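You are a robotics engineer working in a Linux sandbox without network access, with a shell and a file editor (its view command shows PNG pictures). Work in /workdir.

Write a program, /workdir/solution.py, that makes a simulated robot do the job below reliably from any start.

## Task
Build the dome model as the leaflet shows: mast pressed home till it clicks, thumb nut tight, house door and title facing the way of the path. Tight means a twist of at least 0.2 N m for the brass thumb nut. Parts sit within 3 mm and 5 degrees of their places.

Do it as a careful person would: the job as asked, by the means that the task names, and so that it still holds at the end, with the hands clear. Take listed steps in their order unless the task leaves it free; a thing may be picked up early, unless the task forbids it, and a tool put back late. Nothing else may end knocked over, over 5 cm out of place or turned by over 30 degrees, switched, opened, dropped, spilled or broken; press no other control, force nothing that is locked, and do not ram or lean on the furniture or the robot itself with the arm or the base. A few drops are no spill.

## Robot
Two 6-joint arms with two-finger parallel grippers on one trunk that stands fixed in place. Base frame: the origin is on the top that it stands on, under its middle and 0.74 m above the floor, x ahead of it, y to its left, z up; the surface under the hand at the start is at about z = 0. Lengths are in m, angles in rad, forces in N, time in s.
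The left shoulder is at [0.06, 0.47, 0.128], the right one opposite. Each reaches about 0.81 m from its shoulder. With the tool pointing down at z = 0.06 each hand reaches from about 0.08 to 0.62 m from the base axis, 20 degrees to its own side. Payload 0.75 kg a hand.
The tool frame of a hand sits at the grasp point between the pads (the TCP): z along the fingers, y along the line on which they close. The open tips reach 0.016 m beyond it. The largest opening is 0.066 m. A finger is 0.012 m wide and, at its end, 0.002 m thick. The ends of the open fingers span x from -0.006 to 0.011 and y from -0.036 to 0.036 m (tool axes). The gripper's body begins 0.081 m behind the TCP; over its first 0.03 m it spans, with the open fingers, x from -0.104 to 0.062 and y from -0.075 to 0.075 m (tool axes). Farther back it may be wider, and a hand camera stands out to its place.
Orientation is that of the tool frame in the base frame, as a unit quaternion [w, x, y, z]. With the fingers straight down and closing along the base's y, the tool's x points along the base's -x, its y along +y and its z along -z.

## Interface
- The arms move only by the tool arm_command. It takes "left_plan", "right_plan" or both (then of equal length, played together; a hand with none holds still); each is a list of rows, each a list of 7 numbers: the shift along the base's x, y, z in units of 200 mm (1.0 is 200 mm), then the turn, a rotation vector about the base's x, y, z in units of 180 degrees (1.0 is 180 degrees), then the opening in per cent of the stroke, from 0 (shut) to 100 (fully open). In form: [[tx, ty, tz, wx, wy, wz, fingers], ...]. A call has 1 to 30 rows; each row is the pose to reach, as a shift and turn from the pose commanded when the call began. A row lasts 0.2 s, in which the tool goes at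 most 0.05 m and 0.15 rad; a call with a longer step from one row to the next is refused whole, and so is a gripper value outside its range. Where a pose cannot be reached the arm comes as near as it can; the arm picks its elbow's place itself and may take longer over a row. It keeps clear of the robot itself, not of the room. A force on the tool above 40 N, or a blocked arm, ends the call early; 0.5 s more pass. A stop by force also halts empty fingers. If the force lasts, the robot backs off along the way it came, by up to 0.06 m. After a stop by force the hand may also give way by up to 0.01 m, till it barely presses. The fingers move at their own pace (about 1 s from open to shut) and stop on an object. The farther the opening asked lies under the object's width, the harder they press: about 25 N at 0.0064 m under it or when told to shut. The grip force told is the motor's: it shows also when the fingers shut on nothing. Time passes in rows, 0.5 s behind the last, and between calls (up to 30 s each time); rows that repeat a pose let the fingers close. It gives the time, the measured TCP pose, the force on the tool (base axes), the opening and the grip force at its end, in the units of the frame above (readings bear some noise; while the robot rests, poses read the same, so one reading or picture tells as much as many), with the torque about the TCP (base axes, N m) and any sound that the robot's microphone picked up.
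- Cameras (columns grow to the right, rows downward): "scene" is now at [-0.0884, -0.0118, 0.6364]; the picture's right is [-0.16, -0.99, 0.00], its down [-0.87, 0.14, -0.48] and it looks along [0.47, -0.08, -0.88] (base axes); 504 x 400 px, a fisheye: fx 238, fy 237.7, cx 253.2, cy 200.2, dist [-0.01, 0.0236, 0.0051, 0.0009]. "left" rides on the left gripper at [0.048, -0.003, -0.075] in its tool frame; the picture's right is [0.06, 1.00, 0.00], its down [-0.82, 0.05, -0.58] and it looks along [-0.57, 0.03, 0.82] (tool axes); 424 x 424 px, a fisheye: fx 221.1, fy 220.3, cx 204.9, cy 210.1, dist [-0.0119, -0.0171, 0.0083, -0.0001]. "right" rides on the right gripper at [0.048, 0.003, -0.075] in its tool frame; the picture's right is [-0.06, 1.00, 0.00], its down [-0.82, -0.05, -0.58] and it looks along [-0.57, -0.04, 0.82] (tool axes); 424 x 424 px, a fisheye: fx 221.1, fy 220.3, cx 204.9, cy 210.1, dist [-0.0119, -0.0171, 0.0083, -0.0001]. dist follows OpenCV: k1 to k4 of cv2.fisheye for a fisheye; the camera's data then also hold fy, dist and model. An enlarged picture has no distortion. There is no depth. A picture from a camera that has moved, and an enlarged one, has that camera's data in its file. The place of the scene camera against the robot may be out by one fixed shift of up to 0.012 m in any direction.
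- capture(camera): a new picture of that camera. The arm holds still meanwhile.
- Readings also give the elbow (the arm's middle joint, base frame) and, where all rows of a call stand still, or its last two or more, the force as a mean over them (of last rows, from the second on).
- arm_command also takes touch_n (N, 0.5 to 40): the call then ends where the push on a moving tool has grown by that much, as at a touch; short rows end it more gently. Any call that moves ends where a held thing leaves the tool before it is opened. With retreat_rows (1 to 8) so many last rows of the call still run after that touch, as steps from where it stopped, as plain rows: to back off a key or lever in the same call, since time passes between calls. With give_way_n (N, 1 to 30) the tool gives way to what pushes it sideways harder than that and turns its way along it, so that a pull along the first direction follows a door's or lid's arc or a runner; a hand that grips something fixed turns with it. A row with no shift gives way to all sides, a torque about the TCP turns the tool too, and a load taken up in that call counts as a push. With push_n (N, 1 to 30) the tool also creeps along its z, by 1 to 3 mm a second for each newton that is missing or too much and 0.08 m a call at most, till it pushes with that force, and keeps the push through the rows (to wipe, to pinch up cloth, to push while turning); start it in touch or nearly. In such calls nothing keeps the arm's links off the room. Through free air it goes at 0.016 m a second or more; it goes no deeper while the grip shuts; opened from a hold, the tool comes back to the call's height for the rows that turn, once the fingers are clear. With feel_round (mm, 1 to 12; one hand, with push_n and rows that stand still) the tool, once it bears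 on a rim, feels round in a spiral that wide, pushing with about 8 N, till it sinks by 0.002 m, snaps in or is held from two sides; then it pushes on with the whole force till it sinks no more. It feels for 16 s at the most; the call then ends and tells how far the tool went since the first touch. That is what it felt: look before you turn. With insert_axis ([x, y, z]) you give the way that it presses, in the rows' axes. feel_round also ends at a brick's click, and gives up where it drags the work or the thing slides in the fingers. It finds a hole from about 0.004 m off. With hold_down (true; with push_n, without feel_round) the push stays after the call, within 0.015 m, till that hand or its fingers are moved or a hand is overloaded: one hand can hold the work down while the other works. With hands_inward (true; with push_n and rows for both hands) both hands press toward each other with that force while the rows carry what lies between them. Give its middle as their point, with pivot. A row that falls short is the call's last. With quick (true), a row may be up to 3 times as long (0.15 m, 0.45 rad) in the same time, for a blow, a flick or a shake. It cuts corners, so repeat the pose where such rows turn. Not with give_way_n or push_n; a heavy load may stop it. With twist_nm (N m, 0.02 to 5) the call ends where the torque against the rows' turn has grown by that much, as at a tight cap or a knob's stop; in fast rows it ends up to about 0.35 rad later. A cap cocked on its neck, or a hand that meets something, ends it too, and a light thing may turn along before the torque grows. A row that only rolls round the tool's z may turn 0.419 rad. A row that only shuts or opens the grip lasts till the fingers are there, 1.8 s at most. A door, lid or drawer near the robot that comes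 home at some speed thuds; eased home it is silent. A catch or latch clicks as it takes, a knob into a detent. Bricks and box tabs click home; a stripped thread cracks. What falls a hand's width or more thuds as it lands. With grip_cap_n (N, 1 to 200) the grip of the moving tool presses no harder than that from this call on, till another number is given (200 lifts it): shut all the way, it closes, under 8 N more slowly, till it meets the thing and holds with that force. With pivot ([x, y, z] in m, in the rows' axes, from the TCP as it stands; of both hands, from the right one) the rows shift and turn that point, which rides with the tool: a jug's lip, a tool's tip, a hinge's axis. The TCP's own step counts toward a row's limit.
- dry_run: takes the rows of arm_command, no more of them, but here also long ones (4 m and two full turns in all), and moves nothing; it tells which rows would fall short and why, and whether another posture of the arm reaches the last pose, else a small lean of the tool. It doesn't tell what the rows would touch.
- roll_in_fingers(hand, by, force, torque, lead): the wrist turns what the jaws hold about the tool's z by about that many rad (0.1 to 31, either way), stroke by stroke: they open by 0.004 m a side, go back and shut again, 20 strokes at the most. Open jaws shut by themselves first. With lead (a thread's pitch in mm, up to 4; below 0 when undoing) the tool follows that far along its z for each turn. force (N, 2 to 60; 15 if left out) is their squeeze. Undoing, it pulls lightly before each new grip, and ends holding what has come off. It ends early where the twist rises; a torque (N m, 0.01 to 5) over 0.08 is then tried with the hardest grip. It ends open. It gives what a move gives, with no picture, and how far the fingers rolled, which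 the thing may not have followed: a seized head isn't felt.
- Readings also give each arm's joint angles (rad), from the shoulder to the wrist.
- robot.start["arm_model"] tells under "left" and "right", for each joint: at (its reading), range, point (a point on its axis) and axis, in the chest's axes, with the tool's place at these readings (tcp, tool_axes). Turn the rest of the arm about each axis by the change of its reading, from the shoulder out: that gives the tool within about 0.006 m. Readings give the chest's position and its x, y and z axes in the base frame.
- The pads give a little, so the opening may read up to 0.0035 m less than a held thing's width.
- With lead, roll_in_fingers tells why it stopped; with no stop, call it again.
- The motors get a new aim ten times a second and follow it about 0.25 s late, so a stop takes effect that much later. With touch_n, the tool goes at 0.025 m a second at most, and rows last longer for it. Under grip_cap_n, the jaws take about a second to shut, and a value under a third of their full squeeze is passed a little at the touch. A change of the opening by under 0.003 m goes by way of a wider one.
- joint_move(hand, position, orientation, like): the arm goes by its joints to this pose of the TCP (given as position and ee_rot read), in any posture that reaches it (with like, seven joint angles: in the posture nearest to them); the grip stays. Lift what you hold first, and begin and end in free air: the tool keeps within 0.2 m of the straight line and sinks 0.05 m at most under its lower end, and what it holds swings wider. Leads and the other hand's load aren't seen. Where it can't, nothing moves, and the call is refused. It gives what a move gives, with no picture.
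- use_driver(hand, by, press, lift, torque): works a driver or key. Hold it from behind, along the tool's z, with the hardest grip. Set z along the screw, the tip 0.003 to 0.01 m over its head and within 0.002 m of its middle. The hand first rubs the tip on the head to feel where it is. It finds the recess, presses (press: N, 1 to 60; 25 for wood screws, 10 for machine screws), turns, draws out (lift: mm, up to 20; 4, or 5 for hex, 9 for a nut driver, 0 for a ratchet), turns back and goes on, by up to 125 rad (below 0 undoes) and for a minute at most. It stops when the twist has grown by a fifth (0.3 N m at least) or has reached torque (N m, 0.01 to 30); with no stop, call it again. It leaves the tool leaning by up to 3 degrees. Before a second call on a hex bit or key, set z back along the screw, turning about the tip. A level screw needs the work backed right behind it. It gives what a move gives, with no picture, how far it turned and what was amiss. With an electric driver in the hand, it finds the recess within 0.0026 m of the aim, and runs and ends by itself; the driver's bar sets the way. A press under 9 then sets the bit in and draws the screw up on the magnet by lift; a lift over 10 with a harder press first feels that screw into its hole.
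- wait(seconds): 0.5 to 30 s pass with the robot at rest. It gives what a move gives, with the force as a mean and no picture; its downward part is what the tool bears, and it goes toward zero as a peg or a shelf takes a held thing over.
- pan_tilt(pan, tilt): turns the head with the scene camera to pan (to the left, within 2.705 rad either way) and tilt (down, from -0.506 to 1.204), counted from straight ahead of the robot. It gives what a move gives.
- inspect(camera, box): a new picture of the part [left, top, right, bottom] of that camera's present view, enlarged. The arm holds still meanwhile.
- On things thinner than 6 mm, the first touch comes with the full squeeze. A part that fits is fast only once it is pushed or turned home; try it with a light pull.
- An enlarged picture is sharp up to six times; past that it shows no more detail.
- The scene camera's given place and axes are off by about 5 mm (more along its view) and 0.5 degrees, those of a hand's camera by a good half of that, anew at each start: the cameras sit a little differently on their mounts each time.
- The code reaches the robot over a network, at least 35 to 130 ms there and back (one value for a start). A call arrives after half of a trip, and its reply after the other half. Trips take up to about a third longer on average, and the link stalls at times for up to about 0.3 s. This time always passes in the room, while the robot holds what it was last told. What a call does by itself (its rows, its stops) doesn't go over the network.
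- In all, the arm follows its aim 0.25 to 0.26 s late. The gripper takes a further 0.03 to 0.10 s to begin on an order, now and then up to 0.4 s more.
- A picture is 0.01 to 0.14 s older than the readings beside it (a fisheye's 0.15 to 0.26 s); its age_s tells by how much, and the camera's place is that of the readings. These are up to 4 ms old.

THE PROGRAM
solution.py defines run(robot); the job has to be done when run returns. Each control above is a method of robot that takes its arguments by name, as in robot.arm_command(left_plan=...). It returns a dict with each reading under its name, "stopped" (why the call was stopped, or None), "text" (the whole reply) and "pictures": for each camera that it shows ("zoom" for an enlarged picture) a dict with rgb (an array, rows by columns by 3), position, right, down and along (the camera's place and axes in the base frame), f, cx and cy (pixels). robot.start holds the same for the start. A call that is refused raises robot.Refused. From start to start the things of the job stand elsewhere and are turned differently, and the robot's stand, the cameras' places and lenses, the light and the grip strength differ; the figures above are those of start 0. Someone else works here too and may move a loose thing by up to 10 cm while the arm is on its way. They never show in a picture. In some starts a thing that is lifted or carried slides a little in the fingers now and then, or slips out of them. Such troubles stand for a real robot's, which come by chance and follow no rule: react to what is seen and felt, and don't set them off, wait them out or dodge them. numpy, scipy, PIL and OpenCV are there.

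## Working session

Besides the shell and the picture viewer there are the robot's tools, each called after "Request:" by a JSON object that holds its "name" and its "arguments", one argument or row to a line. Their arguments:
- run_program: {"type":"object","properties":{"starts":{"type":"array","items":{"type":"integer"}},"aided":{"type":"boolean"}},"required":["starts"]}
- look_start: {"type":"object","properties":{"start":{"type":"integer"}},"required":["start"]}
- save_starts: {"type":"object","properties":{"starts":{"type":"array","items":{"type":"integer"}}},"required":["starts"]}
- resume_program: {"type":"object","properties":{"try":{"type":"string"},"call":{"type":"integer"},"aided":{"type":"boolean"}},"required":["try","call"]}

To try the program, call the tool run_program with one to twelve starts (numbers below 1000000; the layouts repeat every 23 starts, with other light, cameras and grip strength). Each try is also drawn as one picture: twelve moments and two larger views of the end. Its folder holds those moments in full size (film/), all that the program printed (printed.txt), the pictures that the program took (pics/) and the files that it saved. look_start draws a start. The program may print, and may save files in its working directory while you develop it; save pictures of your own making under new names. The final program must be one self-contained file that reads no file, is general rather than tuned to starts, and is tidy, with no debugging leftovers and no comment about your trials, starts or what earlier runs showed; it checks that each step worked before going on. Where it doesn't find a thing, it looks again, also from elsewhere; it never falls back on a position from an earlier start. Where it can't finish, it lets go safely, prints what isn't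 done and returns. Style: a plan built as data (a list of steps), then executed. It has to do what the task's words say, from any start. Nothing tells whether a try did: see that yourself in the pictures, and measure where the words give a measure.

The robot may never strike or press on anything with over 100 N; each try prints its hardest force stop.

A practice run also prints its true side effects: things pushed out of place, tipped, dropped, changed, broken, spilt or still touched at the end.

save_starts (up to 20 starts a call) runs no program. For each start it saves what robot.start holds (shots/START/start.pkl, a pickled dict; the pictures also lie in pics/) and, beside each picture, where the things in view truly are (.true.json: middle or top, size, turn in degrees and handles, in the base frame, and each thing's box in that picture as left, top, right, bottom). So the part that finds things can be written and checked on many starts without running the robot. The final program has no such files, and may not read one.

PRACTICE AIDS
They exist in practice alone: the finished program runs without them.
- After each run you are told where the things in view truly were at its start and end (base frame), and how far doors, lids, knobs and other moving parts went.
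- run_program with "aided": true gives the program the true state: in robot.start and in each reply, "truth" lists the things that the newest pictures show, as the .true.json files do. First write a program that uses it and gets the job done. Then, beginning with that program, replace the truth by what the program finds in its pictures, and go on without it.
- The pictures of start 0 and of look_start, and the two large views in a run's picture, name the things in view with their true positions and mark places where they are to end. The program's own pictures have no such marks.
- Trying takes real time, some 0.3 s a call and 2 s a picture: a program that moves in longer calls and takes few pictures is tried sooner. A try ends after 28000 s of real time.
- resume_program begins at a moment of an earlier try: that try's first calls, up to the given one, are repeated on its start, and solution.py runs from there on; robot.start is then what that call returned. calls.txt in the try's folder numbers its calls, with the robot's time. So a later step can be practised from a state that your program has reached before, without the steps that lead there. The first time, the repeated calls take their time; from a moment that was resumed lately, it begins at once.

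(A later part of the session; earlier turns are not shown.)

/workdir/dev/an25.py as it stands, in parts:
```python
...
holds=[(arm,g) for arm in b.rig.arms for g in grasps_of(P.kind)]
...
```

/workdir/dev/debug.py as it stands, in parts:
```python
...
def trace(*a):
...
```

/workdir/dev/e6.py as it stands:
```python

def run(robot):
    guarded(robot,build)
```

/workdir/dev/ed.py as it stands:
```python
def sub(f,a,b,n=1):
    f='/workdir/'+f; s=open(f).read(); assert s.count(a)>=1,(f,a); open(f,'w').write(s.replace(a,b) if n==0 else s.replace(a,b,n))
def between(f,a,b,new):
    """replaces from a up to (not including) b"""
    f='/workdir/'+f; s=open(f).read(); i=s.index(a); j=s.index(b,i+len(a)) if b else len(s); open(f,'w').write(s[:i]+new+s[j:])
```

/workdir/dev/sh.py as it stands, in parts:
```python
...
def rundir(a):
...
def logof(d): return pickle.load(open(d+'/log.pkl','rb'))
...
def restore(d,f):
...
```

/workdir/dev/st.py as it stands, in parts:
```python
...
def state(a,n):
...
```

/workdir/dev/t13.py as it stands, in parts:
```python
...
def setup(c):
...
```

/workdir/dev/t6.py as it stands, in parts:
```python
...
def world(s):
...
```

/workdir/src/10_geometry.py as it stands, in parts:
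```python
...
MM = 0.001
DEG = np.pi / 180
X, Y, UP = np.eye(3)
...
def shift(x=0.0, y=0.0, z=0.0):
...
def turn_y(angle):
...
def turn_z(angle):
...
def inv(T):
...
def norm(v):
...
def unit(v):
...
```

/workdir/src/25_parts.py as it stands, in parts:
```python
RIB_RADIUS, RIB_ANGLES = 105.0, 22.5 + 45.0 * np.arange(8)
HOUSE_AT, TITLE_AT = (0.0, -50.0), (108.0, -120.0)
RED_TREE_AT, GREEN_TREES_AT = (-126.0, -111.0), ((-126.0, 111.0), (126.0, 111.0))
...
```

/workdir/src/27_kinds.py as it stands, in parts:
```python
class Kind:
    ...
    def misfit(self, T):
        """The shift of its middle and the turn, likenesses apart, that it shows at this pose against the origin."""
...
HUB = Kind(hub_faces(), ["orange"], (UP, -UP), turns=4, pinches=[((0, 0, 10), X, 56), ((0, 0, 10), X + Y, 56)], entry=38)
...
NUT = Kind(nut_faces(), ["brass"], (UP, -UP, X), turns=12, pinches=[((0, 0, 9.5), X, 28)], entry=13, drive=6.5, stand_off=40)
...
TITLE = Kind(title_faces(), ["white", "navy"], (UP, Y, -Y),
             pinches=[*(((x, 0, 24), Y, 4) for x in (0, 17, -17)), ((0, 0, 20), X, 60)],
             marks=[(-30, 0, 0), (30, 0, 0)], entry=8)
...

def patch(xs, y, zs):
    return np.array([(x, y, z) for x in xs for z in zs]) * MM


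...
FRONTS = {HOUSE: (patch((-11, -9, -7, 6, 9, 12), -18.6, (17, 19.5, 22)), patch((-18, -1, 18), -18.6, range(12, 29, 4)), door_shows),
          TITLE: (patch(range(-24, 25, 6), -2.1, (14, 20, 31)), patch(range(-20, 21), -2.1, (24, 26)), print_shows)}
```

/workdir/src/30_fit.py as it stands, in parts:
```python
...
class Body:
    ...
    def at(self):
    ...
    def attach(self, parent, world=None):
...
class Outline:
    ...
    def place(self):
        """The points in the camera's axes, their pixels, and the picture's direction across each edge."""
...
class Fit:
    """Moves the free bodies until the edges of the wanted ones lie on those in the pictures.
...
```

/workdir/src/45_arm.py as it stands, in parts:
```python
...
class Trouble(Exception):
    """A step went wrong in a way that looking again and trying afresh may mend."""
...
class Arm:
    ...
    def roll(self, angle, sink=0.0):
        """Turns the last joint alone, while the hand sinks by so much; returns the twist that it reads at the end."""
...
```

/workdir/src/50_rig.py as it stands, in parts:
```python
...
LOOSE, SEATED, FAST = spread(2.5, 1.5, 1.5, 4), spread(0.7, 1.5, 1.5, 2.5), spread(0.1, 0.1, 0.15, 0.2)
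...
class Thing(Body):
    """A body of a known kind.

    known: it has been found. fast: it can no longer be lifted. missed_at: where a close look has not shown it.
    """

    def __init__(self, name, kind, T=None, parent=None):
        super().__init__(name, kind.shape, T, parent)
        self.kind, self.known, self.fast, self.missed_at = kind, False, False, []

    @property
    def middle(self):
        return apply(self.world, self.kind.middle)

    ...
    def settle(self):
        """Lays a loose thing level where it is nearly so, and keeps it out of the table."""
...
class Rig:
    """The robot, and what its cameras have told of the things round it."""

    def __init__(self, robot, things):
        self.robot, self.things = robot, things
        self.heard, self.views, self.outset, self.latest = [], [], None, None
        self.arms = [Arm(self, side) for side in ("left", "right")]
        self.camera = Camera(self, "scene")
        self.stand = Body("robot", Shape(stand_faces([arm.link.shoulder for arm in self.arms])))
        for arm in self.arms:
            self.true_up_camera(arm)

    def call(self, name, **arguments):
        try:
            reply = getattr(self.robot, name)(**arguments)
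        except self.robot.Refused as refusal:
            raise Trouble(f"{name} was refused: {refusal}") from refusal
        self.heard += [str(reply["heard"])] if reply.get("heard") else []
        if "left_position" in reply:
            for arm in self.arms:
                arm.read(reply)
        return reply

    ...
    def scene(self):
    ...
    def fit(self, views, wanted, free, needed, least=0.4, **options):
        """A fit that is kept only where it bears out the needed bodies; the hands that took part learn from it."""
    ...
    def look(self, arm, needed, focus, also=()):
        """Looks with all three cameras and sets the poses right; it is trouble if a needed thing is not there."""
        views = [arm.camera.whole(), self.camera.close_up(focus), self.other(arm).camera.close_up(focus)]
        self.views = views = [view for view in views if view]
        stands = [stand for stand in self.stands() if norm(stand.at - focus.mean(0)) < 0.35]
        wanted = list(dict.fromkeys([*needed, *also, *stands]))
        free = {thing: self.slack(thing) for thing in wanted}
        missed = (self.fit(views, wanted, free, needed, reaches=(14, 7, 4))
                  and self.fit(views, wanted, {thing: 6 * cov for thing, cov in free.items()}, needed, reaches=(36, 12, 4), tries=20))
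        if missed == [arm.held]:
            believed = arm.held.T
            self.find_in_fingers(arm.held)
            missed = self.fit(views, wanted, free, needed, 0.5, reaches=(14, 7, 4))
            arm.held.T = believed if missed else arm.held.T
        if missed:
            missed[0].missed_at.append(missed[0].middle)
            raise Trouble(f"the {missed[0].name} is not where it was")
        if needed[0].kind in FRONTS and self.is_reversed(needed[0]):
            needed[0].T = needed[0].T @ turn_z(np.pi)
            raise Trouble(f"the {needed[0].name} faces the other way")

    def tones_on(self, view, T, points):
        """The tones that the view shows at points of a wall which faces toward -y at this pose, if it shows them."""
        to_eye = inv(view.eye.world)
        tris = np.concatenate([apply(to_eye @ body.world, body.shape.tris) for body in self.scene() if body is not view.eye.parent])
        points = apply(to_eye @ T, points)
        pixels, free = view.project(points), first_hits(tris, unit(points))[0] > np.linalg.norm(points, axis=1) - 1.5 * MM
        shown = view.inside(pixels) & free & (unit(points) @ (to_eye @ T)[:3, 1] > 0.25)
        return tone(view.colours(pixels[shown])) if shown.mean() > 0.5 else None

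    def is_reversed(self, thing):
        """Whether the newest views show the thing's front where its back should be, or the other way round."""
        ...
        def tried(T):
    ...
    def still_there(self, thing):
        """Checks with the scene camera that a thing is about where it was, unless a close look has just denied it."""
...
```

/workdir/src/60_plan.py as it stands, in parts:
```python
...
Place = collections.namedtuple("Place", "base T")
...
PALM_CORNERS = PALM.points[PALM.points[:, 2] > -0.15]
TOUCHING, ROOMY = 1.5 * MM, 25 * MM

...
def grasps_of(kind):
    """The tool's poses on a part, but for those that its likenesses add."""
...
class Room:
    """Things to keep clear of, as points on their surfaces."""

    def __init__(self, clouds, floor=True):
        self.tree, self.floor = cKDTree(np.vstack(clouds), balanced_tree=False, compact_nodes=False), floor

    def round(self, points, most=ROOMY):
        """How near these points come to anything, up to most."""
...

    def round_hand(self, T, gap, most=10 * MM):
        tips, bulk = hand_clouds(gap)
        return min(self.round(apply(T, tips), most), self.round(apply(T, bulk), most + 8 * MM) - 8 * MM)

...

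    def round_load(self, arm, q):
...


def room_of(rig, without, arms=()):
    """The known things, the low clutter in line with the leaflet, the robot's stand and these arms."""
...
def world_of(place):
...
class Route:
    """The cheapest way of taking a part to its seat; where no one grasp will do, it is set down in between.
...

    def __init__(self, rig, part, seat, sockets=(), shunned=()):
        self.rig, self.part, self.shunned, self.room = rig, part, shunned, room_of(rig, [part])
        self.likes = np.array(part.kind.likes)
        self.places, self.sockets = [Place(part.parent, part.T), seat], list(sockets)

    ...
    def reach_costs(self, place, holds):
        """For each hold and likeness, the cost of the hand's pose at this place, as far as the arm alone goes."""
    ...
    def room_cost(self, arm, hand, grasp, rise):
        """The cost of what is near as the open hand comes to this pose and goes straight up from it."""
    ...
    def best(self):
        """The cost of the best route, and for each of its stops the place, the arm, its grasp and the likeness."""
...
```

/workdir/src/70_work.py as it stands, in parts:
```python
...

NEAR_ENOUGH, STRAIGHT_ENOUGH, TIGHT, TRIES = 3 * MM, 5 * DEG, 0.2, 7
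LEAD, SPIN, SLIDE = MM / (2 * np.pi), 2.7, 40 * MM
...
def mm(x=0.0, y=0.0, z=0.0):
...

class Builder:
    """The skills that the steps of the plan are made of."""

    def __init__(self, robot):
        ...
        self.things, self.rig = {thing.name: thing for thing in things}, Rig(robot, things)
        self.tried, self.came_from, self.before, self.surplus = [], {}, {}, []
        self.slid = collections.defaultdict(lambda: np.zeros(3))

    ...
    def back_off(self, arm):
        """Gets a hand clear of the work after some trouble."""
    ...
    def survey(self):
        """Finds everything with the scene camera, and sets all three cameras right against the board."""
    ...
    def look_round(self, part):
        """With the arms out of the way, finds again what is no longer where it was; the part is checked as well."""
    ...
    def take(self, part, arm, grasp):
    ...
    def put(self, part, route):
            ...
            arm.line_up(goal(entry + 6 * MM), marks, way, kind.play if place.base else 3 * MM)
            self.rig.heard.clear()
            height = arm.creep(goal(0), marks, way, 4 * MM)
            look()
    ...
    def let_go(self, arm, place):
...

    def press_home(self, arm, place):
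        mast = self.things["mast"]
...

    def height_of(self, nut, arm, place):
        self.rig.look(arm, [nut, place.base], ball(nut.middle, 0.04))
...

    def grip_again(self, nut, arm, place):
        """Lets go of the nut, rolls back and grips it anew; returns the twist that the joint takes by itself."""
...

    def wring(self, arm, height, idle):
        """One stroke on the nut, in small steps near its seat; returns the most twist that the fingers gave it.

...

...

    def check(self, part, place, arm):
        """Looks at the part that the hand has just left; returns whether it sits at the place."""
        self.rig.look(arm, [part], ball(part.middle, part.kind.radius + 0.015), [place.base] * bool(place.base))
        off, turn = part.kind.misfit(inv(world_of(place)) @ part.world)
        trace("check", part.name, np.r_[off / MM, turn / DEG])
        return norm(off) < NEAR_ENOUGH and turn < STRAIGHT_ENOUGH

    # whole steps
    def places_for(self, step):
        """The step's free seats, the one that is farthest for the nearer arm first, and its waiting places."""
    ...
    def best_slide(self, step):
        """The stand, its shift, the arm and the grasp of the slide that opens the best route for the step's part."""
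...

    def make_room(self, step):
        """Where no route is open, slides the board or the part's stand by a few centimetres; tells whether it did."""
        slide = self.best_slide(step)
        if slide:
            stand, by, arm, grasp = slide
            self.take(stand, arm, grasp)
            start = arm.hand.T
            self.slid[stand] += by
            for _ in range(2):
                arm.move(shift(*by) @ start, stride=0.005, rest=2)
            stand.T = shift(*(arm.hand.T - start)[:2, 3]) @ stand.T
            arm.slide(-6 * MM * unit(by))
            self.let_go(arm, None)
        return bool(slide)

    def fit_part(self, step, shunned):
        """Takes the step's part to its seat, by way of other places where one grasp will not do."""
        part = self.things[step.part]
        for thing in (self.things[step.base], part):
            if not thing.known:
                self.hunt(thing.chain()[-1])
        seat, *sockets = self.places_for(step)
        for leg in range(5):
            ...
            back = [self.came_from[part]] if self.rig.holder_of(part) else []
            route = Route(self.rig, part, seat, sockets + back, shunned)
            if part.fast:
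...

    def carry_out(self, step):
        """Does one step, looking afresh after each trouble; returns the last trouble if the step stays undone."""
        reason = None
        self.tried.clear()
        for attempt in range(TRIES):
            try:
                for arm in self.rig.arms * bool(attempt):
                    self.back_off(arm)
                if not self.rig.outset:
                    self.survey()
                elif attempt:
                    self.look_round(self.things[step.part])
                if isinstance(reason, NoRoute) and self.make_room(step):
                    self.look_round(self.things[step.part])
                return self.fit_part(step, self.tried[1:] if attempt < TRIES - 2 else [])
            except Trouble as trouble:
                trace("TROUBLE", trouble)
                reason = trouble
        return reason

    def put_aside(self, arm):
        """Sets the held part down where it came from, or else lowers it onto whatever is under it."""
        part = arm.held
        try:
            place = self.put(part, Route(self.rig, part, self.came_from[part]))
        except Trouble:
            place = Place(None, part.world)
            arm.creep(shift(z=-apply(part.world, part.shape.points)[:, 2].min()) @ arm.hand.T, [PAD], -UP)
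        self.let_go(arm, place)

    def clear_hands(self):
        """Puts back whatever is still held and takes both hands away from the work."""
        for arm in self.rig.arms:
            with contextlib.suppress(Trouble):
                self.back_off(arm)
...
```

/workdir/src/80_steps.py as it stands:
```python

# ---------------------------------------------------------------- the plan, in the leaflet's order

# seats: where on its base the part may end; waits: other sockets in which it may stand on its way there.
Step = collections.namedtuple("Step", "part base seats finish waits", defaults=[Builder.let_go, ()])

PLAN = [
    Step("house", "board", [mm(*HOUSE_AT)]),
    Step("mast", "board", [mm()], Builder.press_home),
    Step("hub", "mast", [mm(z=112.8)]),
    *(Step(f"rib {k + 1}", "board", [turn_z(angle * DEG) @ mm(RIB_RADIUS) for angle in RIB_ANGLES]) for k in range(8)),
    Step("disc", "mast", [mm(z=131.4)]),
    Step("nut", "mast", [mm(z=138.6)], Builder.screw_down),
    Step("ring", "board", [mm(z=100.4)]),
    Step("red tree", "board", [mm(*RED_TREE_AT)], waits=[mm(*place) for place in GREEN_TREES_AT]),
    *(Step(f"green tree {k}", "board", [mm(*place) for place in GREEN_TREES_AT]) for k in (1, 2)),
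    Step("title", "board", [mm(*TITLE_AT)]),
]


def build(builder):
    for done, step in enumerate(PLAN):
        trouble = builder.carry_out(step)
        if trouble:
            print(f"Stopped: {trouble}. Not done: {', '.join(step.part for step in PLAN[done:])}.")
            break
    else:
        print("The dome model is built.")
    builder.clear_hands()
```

View /workdir/v/a.png

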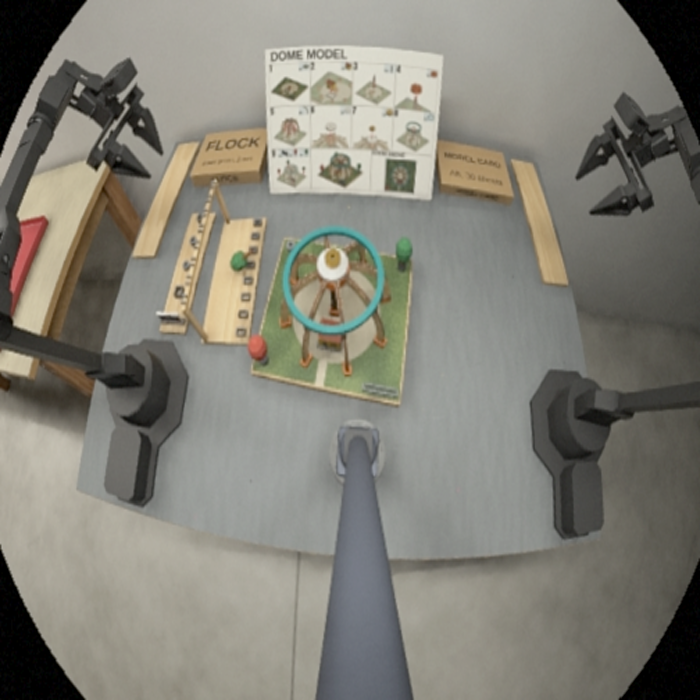

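```bash
cd /workdir/dev && cp -r ../src ../dev/src_030 && python - <<'E'
from ed import *
R='src/50_rig.py'; W='src/70_work.py'; P='src/60_plan.py'
# catch
sub(R,'''        self.heard, self.views, self.outset, self.latest = [], [], None, None
''','''        self.latched, self.views, self.outset, self.latest = False, [], None, None
''')
sub(R,'''        self.heard += [str(reply["heard"])] if reply.get("heard") else []
''','''        for sound in re.findall("snap|click|pop", str(reply.get("heard"))):
            self.latched = sound != "pop"
''')
sub(R,'''    """The robot, and what its cameras have told of the things round it."""''','''    """The robot, and what its cameras have told of the things round it; latched: the mast's catch was last heard to take."""''')
sub(W,'''            self.rig.heard.clear()
''','')
# twins
sub('src/27_kinds.py','''

def patch(''','''
# Turns after which a thing looks nearly the same but does not fit.
TWINS = {HUB: turn_z(45 * DEG), TITLE: shift(z=34 * MM) @ turn_y(np.pi)}


def patch(''')
sub(R,'''    known: it has been found. fast: it can no longer be lifted. missed_at: where a close look has not shown it.
''','''    known: it has been found. fast: it can no longer be lifted. missed_at: where a close look has not shown it.
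    twin_lead: by how many points of its edges the last looks have favoured its twin.
''')
sub(R,"self.kind, self.known, self.fast, self.missed_at = kind, False, False, []","self.kind, self.known, self.fast, self.missed_at, self.twin_lead = kind, False, False, [], 0")
between(R,'''        if needed[0].kind in FRONTS and''','''    def tones_on''','''        part = needed[0]
        if part.kind in FRONTS and self.is_reversed(part):
            part.T = part.T @ turn_z(np.pi)
            raise Trouble(f"the {part.name} faces the other way")
        if part.kind in TWINS and part.parent in (None, arm.hand) and self.is_twin(part):
            part.T, part.twin_lead = part.T @ TWINS[part.kind], 0
            raise Trouble(f"the {part.name} is turned otherwise")

    def is_twin(self, thing):
        """Whether the last few looks have borne out the edges of the thing's twin clearly better than its own."""
        T = thing.T
        for turn, sign in ((np.eye(4), -1), (TWINS[thing.kind], 1)):
            thing.T = T @ turn
            thing.twin_lead += sign * np.where(Fit(self.views, [thing], {thing: FAST}, self.scene(), (4,)).hit, 1, -1).sum()
        thing.T, thing.twin_lead = T, max(0, thing.twin_lead)
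        return thing.twin_lead > 20

''')
# nut
between(W,'    def press_home','    def height_of','''    def press(self, arm):
        """Pushes down in small steps till the mast's catch is heard to take, then eases off."""
        top, pushed = arm.hand.at[2], 0.0
        while not self.rig.latched and pushed < 35 * MM:
            arm.slide(-3 * MM * UP)
            pushed += 3 * MM
        arm.slide(max(0, pushed - (top - arm.hand.at[2]) - 3 * MM) * UP)

    def press_home(self, arm, place):
        self.press(arm)
        if not self.rig.latched:
            raise Trouble("the mast has not clicked")
        self.things["mast"].fast = True
        self.let_go(arm, place)

''')
between(W,'    def wring','    def check','''    def wring(self, arm, height, idle, last):
        """One stroke on the nut, in small steps near its seat; returns the most twist that the fingers gave it.

        A tight nut works its way out of fingers that slip on it and drags the mast aside, so they slip only a little.
        """
        twists, least_gap, slipped = [last], arm.gap - 1.2 * MM, 0.0
        while arm.spin < SPIN - 0.1 and arm.gap > least_gap and slipped < 0.55:
            stiff = height < 2 * MM and (twists[-1] > TIGHT / 2 or max(twists) > 0.75 * TIGHT)
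            angle = min(0.1 if stiff else 0.3 if height < 2 * MM else 1.2, SPIN - arm.spin)
            twists.append(abs(arm.roll(angle, angle * LEAD) - idle))
            height, slipped = height - angle * LEAD, slipped + angle * stiff
        trace("wring", round(idle, 2), np.array(twists) * 100)
        return max(twists[1:], default=0)

    def screw_down(self, arm, place):
        """Turns the nut stroke by stroke, watching it sink, till it has stood well over a tight twist more than once.

        If the mast is heard to pop out of its catch meanwhile, it is pressed home again by the nut.
        """
        nut, twist = self.things["nut"], 0
        nut.attach(place.base)
        arm.held, nut.fast, start = None, True, self.height_of(nut, arm, place)
        idles = [arm.roll(0.12) if start > 2.5 * MM else self.grip_again(nut, arm, place)]
        for stroke in range(30):
            if not self.rig.latched:
                self.press(arm)
                self.rig.latched = True
            height = self.height_of(nut, arm, place)
            if stroke > 3 and height > max(start, NUT.drive) - 1.2 * MM:
                nut.fast = False
                raise Trouble("the nut does not catch the thread")
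            twist = self.wring(arm, height, np.median(idles), twist)
            if twist > 1.05 * TIGHT and height < 2.5 * MM:
                self.surplus.append(twist - TIGHT)
                if self.rig.latched and (len(self.surplus) > 4 or len(self.surplus) > 1 and sum(self.surplus) > TIGHT):
                    return self.let_go(arm, place)
            idles.append(self.grip_again(nut, arm, place))
        raise Trouble("the nut does not get tight")

''')
sub(W,'''        off, turn = part.kind.misfit(inv(world_of(place)) @ part.world)
        trace("check", part.name, np.r_[off / MM, turn / DEG])
        return norm(off) < NEAR_ENOUGH and turn < STRAIGHT_ENOUGH
''','''        return sits_at(part, place)
''')
sub(W,'''class Builder:''','''def sits_at(part, place):
    off, turn = part.kind.misfit(inv(world_of(place)) @ part.world)
    trace("check", part.name, np.r_[off / MM, turn / DEG])
    return norm(off) < NEAR_ENOUGH and turn < STRAIGHT_ENOUGH


class Builder:''')
# slide
between(W,'    def make_room','    def fit_part','''    def make_room(self, step):
        """Where no route is open, slides the board or the part's stand by a few centimetres; tells whether it did."""
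        slide = self.best_slide(step)
        if slide:
            stand, by, arm, grasp = slide
            self.take(stand, arm, grasp)
            start, pulled, moved = stand.at, np.zeros(3), np.zeros(3)
            first = arm.hand.at
            while norm(by - moved) > 4 * MM and norm(pulled - moved) < 60 * MM and norm(pulled) < 100 * MM:
                pull = unit(by - moved) * min(10 * MM, norm(by - moved))
                arm.slide(pull)
                pulled, moved = pulled + pull, (arm.hand.at - first) * (1, 1, 0)
                trace("   pull", pulled / MM, moved / MM, self.rig.robot.last[arm.side + "_wrist_force"])
            stand.T = shift(*moved) @ stand.T
            self.slid[stand] += moved
            arm.slide(moved - pulled)
            self.let_go(arm, None)
            self.look_round(self.things[step.part])
            self.slid[stand] += stand.at - start - moved
        return bool(slide)

''')
sub(W,"def fit_part(self, step, shunned):","def fit_part(self, step, spare):")
sub(W,"route = Route(self.rig, part, seat, sockets + back, shunned)","route = Route(self.rig, part, seat, sockets + back, self.tried[1:], spare)")
between(W,'    def carry_out','    def put_aside','''    def carry_out(self, step):
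        """Tries one step a few times, looking afresh after each trouble; tells whether it is done."""
        self.tried.clear()
        for attempt in range(TRIES):
            try:
                for arm in self.rig.arms * bool(self.trouble):
                    self.back_off(arm)
                if not self.rig.outset:
                    self.survey()
                elif self.trouble:
                    self.look_round(self.things[step.part])
                cramped = attempt and isinstance(self.trouble, NoRoute) and not self.make_room(step)
                self.fit_part(step, SPARE / 2 if cramped else SPARE)
            except Exception as trouble:
                trace("TROUBLE", trouble if isinstance(trouble, Trouble) else traceback.format_exc())
                self.trouble = trouble
            else:
                self.trouble = None
                return True
        self.clear_hands()
        return False

    def still_holds(self, step):
        """Whether the scene camera shows the step's part in its place; if not, the next step begins by looking afresh."""
        part, base = self.things[step.part], self.things[step.base]
        if self.rig.still_there(part) and any(sits_at(part, Place(base, T)) for T in step.seats):
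            return True
        self.trouble = Trouble(f"the {part.name} has not stayed in its place")
        return False

''')
sub(W,"self.tried, self.came_from, self.before, self.surplus = [], {}, {}, []","self.trouble, self.tried, self.came_from, self.before, self.surplus = None, [], {}, {}, []")
sub(W,"TIGHT, TRIES = 3 * MM, 5 * DEG, 0.2, 7","TIGHT, TRIES, ROUNDS = 3 * MM, 5 * DEG, 0.2, 5, 3")
sub(W,"contextlib.suppress(Trouble)","contextlib.suppress(Exception)",0)
# spare
sub(P,"TOUCHING, ROOMY = 1.5 * MM, 25 * MM","TOUCHING, SPARE, ROOMY = 1.5 * MM, 8 * MM, 25 * MM")
sub(P,'''    """Things to keep clear of, as points on their surfaces."""

    def __init__(self, clouds, floor=True):
        self.tree, self.floor = cKDTree(np.vstack(clouds), balanced_tree=False, compact_nodes=False), floor
''','''    """Things to keep clear of, as points on their surfaces; the bulk of a hand needs spare room beyond its fingertips'."""

    def __init__(self, clouds, floor=True):
        self.tree = cKDTree(np.vstack(clouds), balanced_tree=False, compact_nodes=False)
        self.floor, self.spare = floor, SPARE
''')
sub(P,"most + 8 * MM) - 8 * MM)","most + self.spare) - self.spare)")
sub(P,'''shunned=()):
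        self.rig, self.part, self.shunned, self.room = rig, part, shunned, room_of(rig, [part])
        self.likes = np.array(part.kind.likes)
''','''shunned=(), spare=SPARE):
        self.rig, self.part, self.shunned, self.room = rig, part, shunned, room_of(rig, [part])
        self.likes, self.room.spare = np.array(part.kind.likes), spare
''')
open('/workdir/src/80_steps.py','w').write('''

# ---------------------------------------------------------------- the plan, in the leaflet's order

# seats: where on its base the part may end; waits: other sockets in which it may stand on its way there.
Step = collections.namedtuple("Step", "part base seats finish waits", defaults=[Builder.let_go, ()])

# The leaflet's stages; within one stage the order is free.
PLAN = [
    [Step("house", "board", [mm(*HOUSE_AT)])],
    [Step("mast", "board", [mm()], Builder.press_home)],
    [Step("hub", "mast", [mm(z=112.8)])],
    [Step(f"rib {k + 1}", "board", [turn_z(angle * DEG) @ mm(RIB_RADIUS) for angle in RIB_ANGLES]) for k in range(8)],
    [Step("disc", "mast", [mm(z=131.4)])],
    [Step("nut", "mast", [mm(z=138.6)], Builder.screw_down)],
    [Step("ring", "board", [mm(z=100.4)])],
    [Step("red tree", "board", [mm(*RED_TREE_AT)], waits=[mm(*place) for place in GREEN_TREES_AT]),
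     *(Step(f"green tree {k}", "board", [mm(*place) for place in GREEN_TREES_AT]) for k in (1, 2)),
     Step("title", "board", [mm(*TITLE_AT)])],
]


def build(builder):
    """Works through the stages and, hands clear, checks the parts that lie loose; returns the steps left undone."""
    for done, steps in enumerate(PLAN, 1):
        for _ in range(ROUNDS):
            steps = [step for step in steps if not builder.carry_out(step)]
        if steps:
            return sum(PLAN[done:], steps)
    builder.clear_hands()
    return [step for step in PLAN[-2] + PLAN[-1] if not (builder.still_holds(step) or builder.carry_out(step))]


def main(builder):
    undone = build(builder)
    builder.clear_hands()
    if undone:
        print(f"Not done: {', '.join(step.part for step in undone)}. The last trouble: {builder.trouble}.")
    else:
        print("The dome model is built.")
''')
sub('dev/e6.py','build','main')
E
grep -n "PLAN" *.py | cut -c1-120; cat kit.py | head -20
```

```text
an18.py:5:    for step in PLAN:
an19.py:5:    for step in PLAN:
an20.py:6:    for step in PLAN:
an25.py:4:b=state(a,n); step=[s for s in PLAN if s.part==name][0]; P=b.things[name]
e10.py:4:        for step in PLAN[12:]:
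e12.py:6:        part=b.things[n]; step=[s for s in PLAN if s.part==n][0]
t6.py:28:    for step in PLAN:
import sys,json,glob,pickle,time,os
sys.path.insert(0,'/workdir/dev')
for _f in sorted(glob.glob('/workdir/src/[0-9]*.py')): exec(compile(open(_f).read(),_f,'exec'))
exec(open('/workdir/dev/debug.py').read())
from PIL import Image
from mont import mont
np.set_printoptions(precision=2,suppress=True,linewidth=160)
def camT(p):
    R=np.array([p['right'],p['down'],p['along']],float).T; u,_,v=np.linalg.svd(R); return pose(u@v,p['position'])
def loadp(run,n,cam=None):
    f=glob.glob(f'/workdir/runs/{run:03d}_*/pics/{n:03d}_{cam or "*"}.png')[0]
    p=json.load(open(f[:-4]+'.json')); p['rgb']=np.array(Image.open(f).convert('RGB')); return p
def load(run,n,cam=None,eye=None):
    p=loadp(run,n,cam); return View(p,eye or Body('eye',None,camT(p)))
def overlay(v,bodies,scene=(),k=2,crop=None):
    im=cv2.resize(v.rgb,None,fx=k,fy=k,interpolation=cv2.INTER_CUBIC)
    o=Outline(v,bodies,scene,most=3000)
    if len(o.owner):
        P,px,ac=o.place(); off,mer=o.search(px,ac,4)
        good=(mer*np.exp(-0.5*(off/1.2)**2)).max(1)>0.06
```

```bash
cd /workdir/dev && python - <<'E'
from ed import *
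W='src/70_work.py'
between(W,'    def still_holds','    def put_aside','''    def still_holds(self, step):
        """Whether the step's part is still in its place; if not, the next step begins by looking afresh."""
        part, seats = self.things[step.part], [Place(self.things[step.base], T) for T in step.seats]
        try:
            if not self.check(part, min(seats, key=lambda seat: norm(world_of(seat)[:3, 3] - part.at)), self.rig.arms[0]):
                raise Trouble(f"the {part.name} has not stayed in its place")
        except Trouble as trouble:
            trace("TROUBLE", trouble)
            self.trouble = trouble
            return False
        return True

''')
sub('dev/kit.py',"from PIL import Image","STEPS=sum(PLAN,[])\nfrom PIL import Image")
for f in ('an25.py','t6.py'): sub('dev/'+f,'in PLAN','in STEPS')
sub('dev/e12.py','in PLAN','in sum(PLAN,[])')
E
cat > an26.py <<'E'
"""routes after drops, normal and cramped"""
from t13 import *
import kit
kit.trace=lambda *a:0
for c in sys.argv[1:]:
    b,P,E,D,new=setup(c); P.attach(None,D['T']); P.known=True; P.settle(); step=[s for s in STEPS if s.part==P.name][0]
    if step.base=='mast': step=step._replace(base='board')
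    seat,*so=b.places_for(step); out=f'{c} {P.name} {np.round(P.middle*1000)} up{np.round(P.world[2,:3],2)}'
    for sp in (SPARE,SPARE/2):
        R=Route(b.rig,P,seat,so,(),sp); holds=[(a,g) for a in b.rig.arms for g in grasps_of(P.kind)]; cs,rise=R.reach_costs(R.places[0],holds); n=m=0
        for h,k in zip(*np.nonzero(np.isfinite(cs))):
            a,g=holds[h]; n+=1; m+=R.room_cost(a,P.world@R.likes[k]@g.T,g,rise)<np.inf
        out+=f' | {n} reach {m} room, cost {R.best()[0]:.1f}'
    print(out,flush=True)
E
python an26.py 29:13:223 29:15:227 29:18:275 29:19:228 29:0:420 29:21:430 29:0:182 29:15:140 29:18:182 29:21:140 2>&1 | tail -12; python - <<'E'
import sys; sys.argv=['x']; sys.path.insert(0,'/workdir/dev')
from st import *
import kit
for a,n,name in (('30:31',1351,'green tree 2'),):
    b=state(a,n); P=b.things[name]; step=[s for s in STEPS if s.part==name][0]; seat,*so=b.places_for(step); print(Route(b.rig,P,seat,so,(),SPARE/2).best()[0])
from sh import *
d=rundir('30:28'); L,F,_=logof(d); f=[f for f in F if 172 in f['ns']][0]; b,vs=restore(d,f); b.rig.views=vs; print(b.rig.is_twin(b.things['hub']),b.things['hub'].twin_lead)
E
```

```text
29:13:223 title [ 245.  311.   12.] up[-0.  1. -0.] | 9 reach 0 room, cost inf | 9 reach 0 room, cost inf
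29:15:227 title [ 184.  473.    3.] up[ 0.  1.  0.] | 10 reach 0 room, cost inf | 10 reach 0 room, cost inf
29:18:275 title [ 237.  393.   13.] up[-0.05  0.97 -0.26] | 7 reach 0 room, cost inf | 7 reach 0 room, cost inf
29:19:228 title [ 220.  363.   32.] up[ 1.   -0.01 -0.02] | 36 reach 11 room, cost inf | 36 reach 18 room, cost inf
29:0:420 red tree [ 384.  287.   19.] up[-0.24 -0.97  0.11] | 41 reach 0 room, cost inf | 41 reach 0 room, cost inf
29:21:430 red tree [ 468.  279.   20.] up[ 0.98  0.18  0.  ] | 32 reach 0 room, cost inf | 32 reach 0 room, cost inf
29:0:182 rib 5 [ 345.   53.   33.] up[ 0.09 -0.99 -0.09] | 15 reach 2 room, cost inf | 15 reach 3 room, cost inf
29:15:140 rib 1 [ 195.  251.   11.] up[ 0.83 -0.02  0.56] | 81 reach 6 room, cost 7.1 | 81 reach 6 room, cost 7.1
29:18:182 rib 1 [ 200.  348.   11.] up[ 0.82 -0.01  0.58] | 79 reach 24 room, cost inf | 79 reach 26 room, cost inf
29:21:140 rib 7 [ 375.  163.   16.] up[ 0.57  0.75  0.33] | 51 reach 1 room, cost inf | 51 reach 1 room, cost inf
 plan green tree 2 9.34 [(0, 'l', 35, 7), (5, 'l', 35, 45), (5, 'r', 52, 45), (133, 'r', 52, 45), (133, 'l', 4, 10), (1, 'l', 4, 10)]
9.337711411082342
False 13
```

```bash
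cd /workdir && ls && wc -l src/*.py && cat dev/mk.sh && cat dev/e6.py && cat dev/debug.py
```

```text
__pycache__
dev
pics
runs
shots
solution.py
src
start0
v
   120 src/10_geometry.py
    92 src/20_shapes.py
   123 src/25_parts.py
    97 src/27_kinds.py
   256 src/30_fit.py
   128 src/35_find.py
    94 src/37_fallen.py
    79 src/40_kinematics.py
   242 src/45_arm.py
   323 src/50_rig.py
   283 src/60_plan.py
   425 src/70_work.py
    40 src/80_steps.py
  2302 total
#!/bin/bash
# usage: mk.sh file...   (src modules below 90 + debug + given dev files)
cd /workdir; cat src/[0-8]*.py dev/debug.py "$@" > solution.py; python -m py_compile solution.py && wc -l solution.py

def run(robot):
    guarded(robot,main)


import pickle, time, traceback
U=np.array([MM]*3+[DEG]*3); np.set_printoptions(precision=1,suppress=True,linewidth=200,sign=' ')
class Tap:
    """logs calls; keeps last reading"""
    me=None
    def __init__(s,robot): s._r=robot; s.start=robot.start; s.Refused=robot.Refused; s.n=0; s.log=[]; s.last=robot.start; s.fits=[]; Tap.me=s; s.t0=time.time(); s.out=open('trace.txt','w')
    def __getattr__(s,name):
        def f(**k):
            r=getattr(s._r,name)(**k); s.n+=1
            if 'left_position' in r: s.last=r
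            for p in (r.get('pictures') or {}).values(): p['rgb']=np.ascontiguousarray(p['rgb']); PICN[p['rgb'].ctypes.data]=s.n
            odd=[l for l in r['text'].split('\n') if not l.startswith(('left_','right_','time:','chest','head pan','left joints','right joints'))] if 'left_position' in r else []
            if odd: trace('   >>',name,' | '.join(odd)[:400])
            s.log.append((s.n,name,k,{a:b for a,b in r.items() if a!='pictures'}))
            return r
        return f
    def save(s,x=None): pickle.dump((s.log,s.fits,x),open('log.pkl','wb')); pickle.dump(s.start,open('start.pkl','wb'))
PICN={}
def trace(*a):
    t=Tap.me
    print(f'[{t.n} {t.last["time"]:.0f}s]' if t else '',*a,file=t.out if t else None,flush=True)
def trace_fit(rig,fit,views,before,missed):
    ns=[PICN.get(v.rgb.ctypes.data,0) for v in views]
    trace('  fit',ns,'MISSED' if missed else '',' '.join(f'{b.name}:{fit.support(b):.2f}' for b in fit.wanted),'|',' '.join(f'{b.name}{np.round(six_of(inv(T)@b.T)/U,1)}'.replace('  ',' ') for T,b in zip(before,fit.free) if (getattr(b,"kind",None) not in (RACK,HOLDER))))
    if Tap.me: Tap.me.fits.append(dict(ns=ns,eyes=[v.eye.world for v in views],wanted=[b.name for b in fit.wanted],poses={b.name:b.world for b in rig.known()},parents={b.name:(b.parent and b.parent.name,b.fast) for b in rig.things},scene_eye=rig.camera.eye.T,covs=[a.cov.copy() for a in rig.arms],grasps=[a.grasp and tuple(a.grasp) for a in rig.arms],hands=[(a.hand.T,a.gap,a.errors.copy(),a.q) for a in rig.arms],free={b.name:T for b,T in zip(fit.free,before)}))
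def guarded(robot,f):
    t=Tap(robot); b=Builder(t)
    try: f(b)
    except Exception: traceback.print_exc(file=t.out); print(traceback.format_exc().strip().split('\n')[-1])
    trace('real',round(time.time()-t.t0),'cpu',round(time.process_time())); t.save({n:(x.world,x.known) for n,x in b.things.items()})
DBG={}
def trace_dbg(*a): DBG['last']=a
```

```bash
cd /workdir && cat src/80_steps.py
```

```text
# ---------------------------------------------------------------- the plan, in the leaflet's order

# seats: where on its base the part may end; waits: other sockets in which it may stand on its way there.
Step = collections.namedtuple("Step", "part base seats finish waits", defaults=[Builder.let_go, ()])

# The leaflet's stages; within one stage the order is free.
PLAN = [
    [Step("house", "board", [mm(*HOUSE_AT)])],
    [Step("mast", "board", [mm()], Builder.press_home)],
    [Step("hub", "mast", [mm(z=112.8)])],
    [Step(f"rib {k + 1}", "board", [turn_z(angle * DEG) @ mm(RIB_RADIUS) for angle in RIB_ANGLES]) for k in range(8)],
    [Step("disc", "mast", [mm(z=131.4)])],
    [Step("nut", "mast", [mm(z=138.6)], Builder.screw_down)],
    [Step("ring", "board", [mm(z=100.4)])],
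    [Step("red tree", "board", [mm(*RED_TREE_AT)], waits=[mm(*place) for place in GREEN_TREES_AT]),
     *(Step(f"green tree {k}", "board", [mm(*place) for place in GREEN_TREES_AT]) for k in (1, 2)),
     Step("title", "board", [mm(*TITLE_AT)])],
]


def build(builder):
    """Works through the stages and, hands clear, checks the parts that lie loose; returns the steps left undone."""
    for done, steps in enumerate(PLAN, 1):
        for _ in range(ROUNDS):
            steps = [step for step in steps if not builder.carry_out(step)]
        if steps:
            return sum(PLAN[done:], steps)
    builder.clear_hands()
    return [step for step in PLAN[-2] + PLAN[-1] if not (builder.still_holds(step) or builder.carry_out(step))]


def main(builder):
    undone = build(builder)
    builder.clear_hands()
    if undone:
        print(f"Not done: {', '.join(step.part for step in undone)}. The last trouble: {builder.trouble}.")
    else:
        print("The dome model is built.")
```

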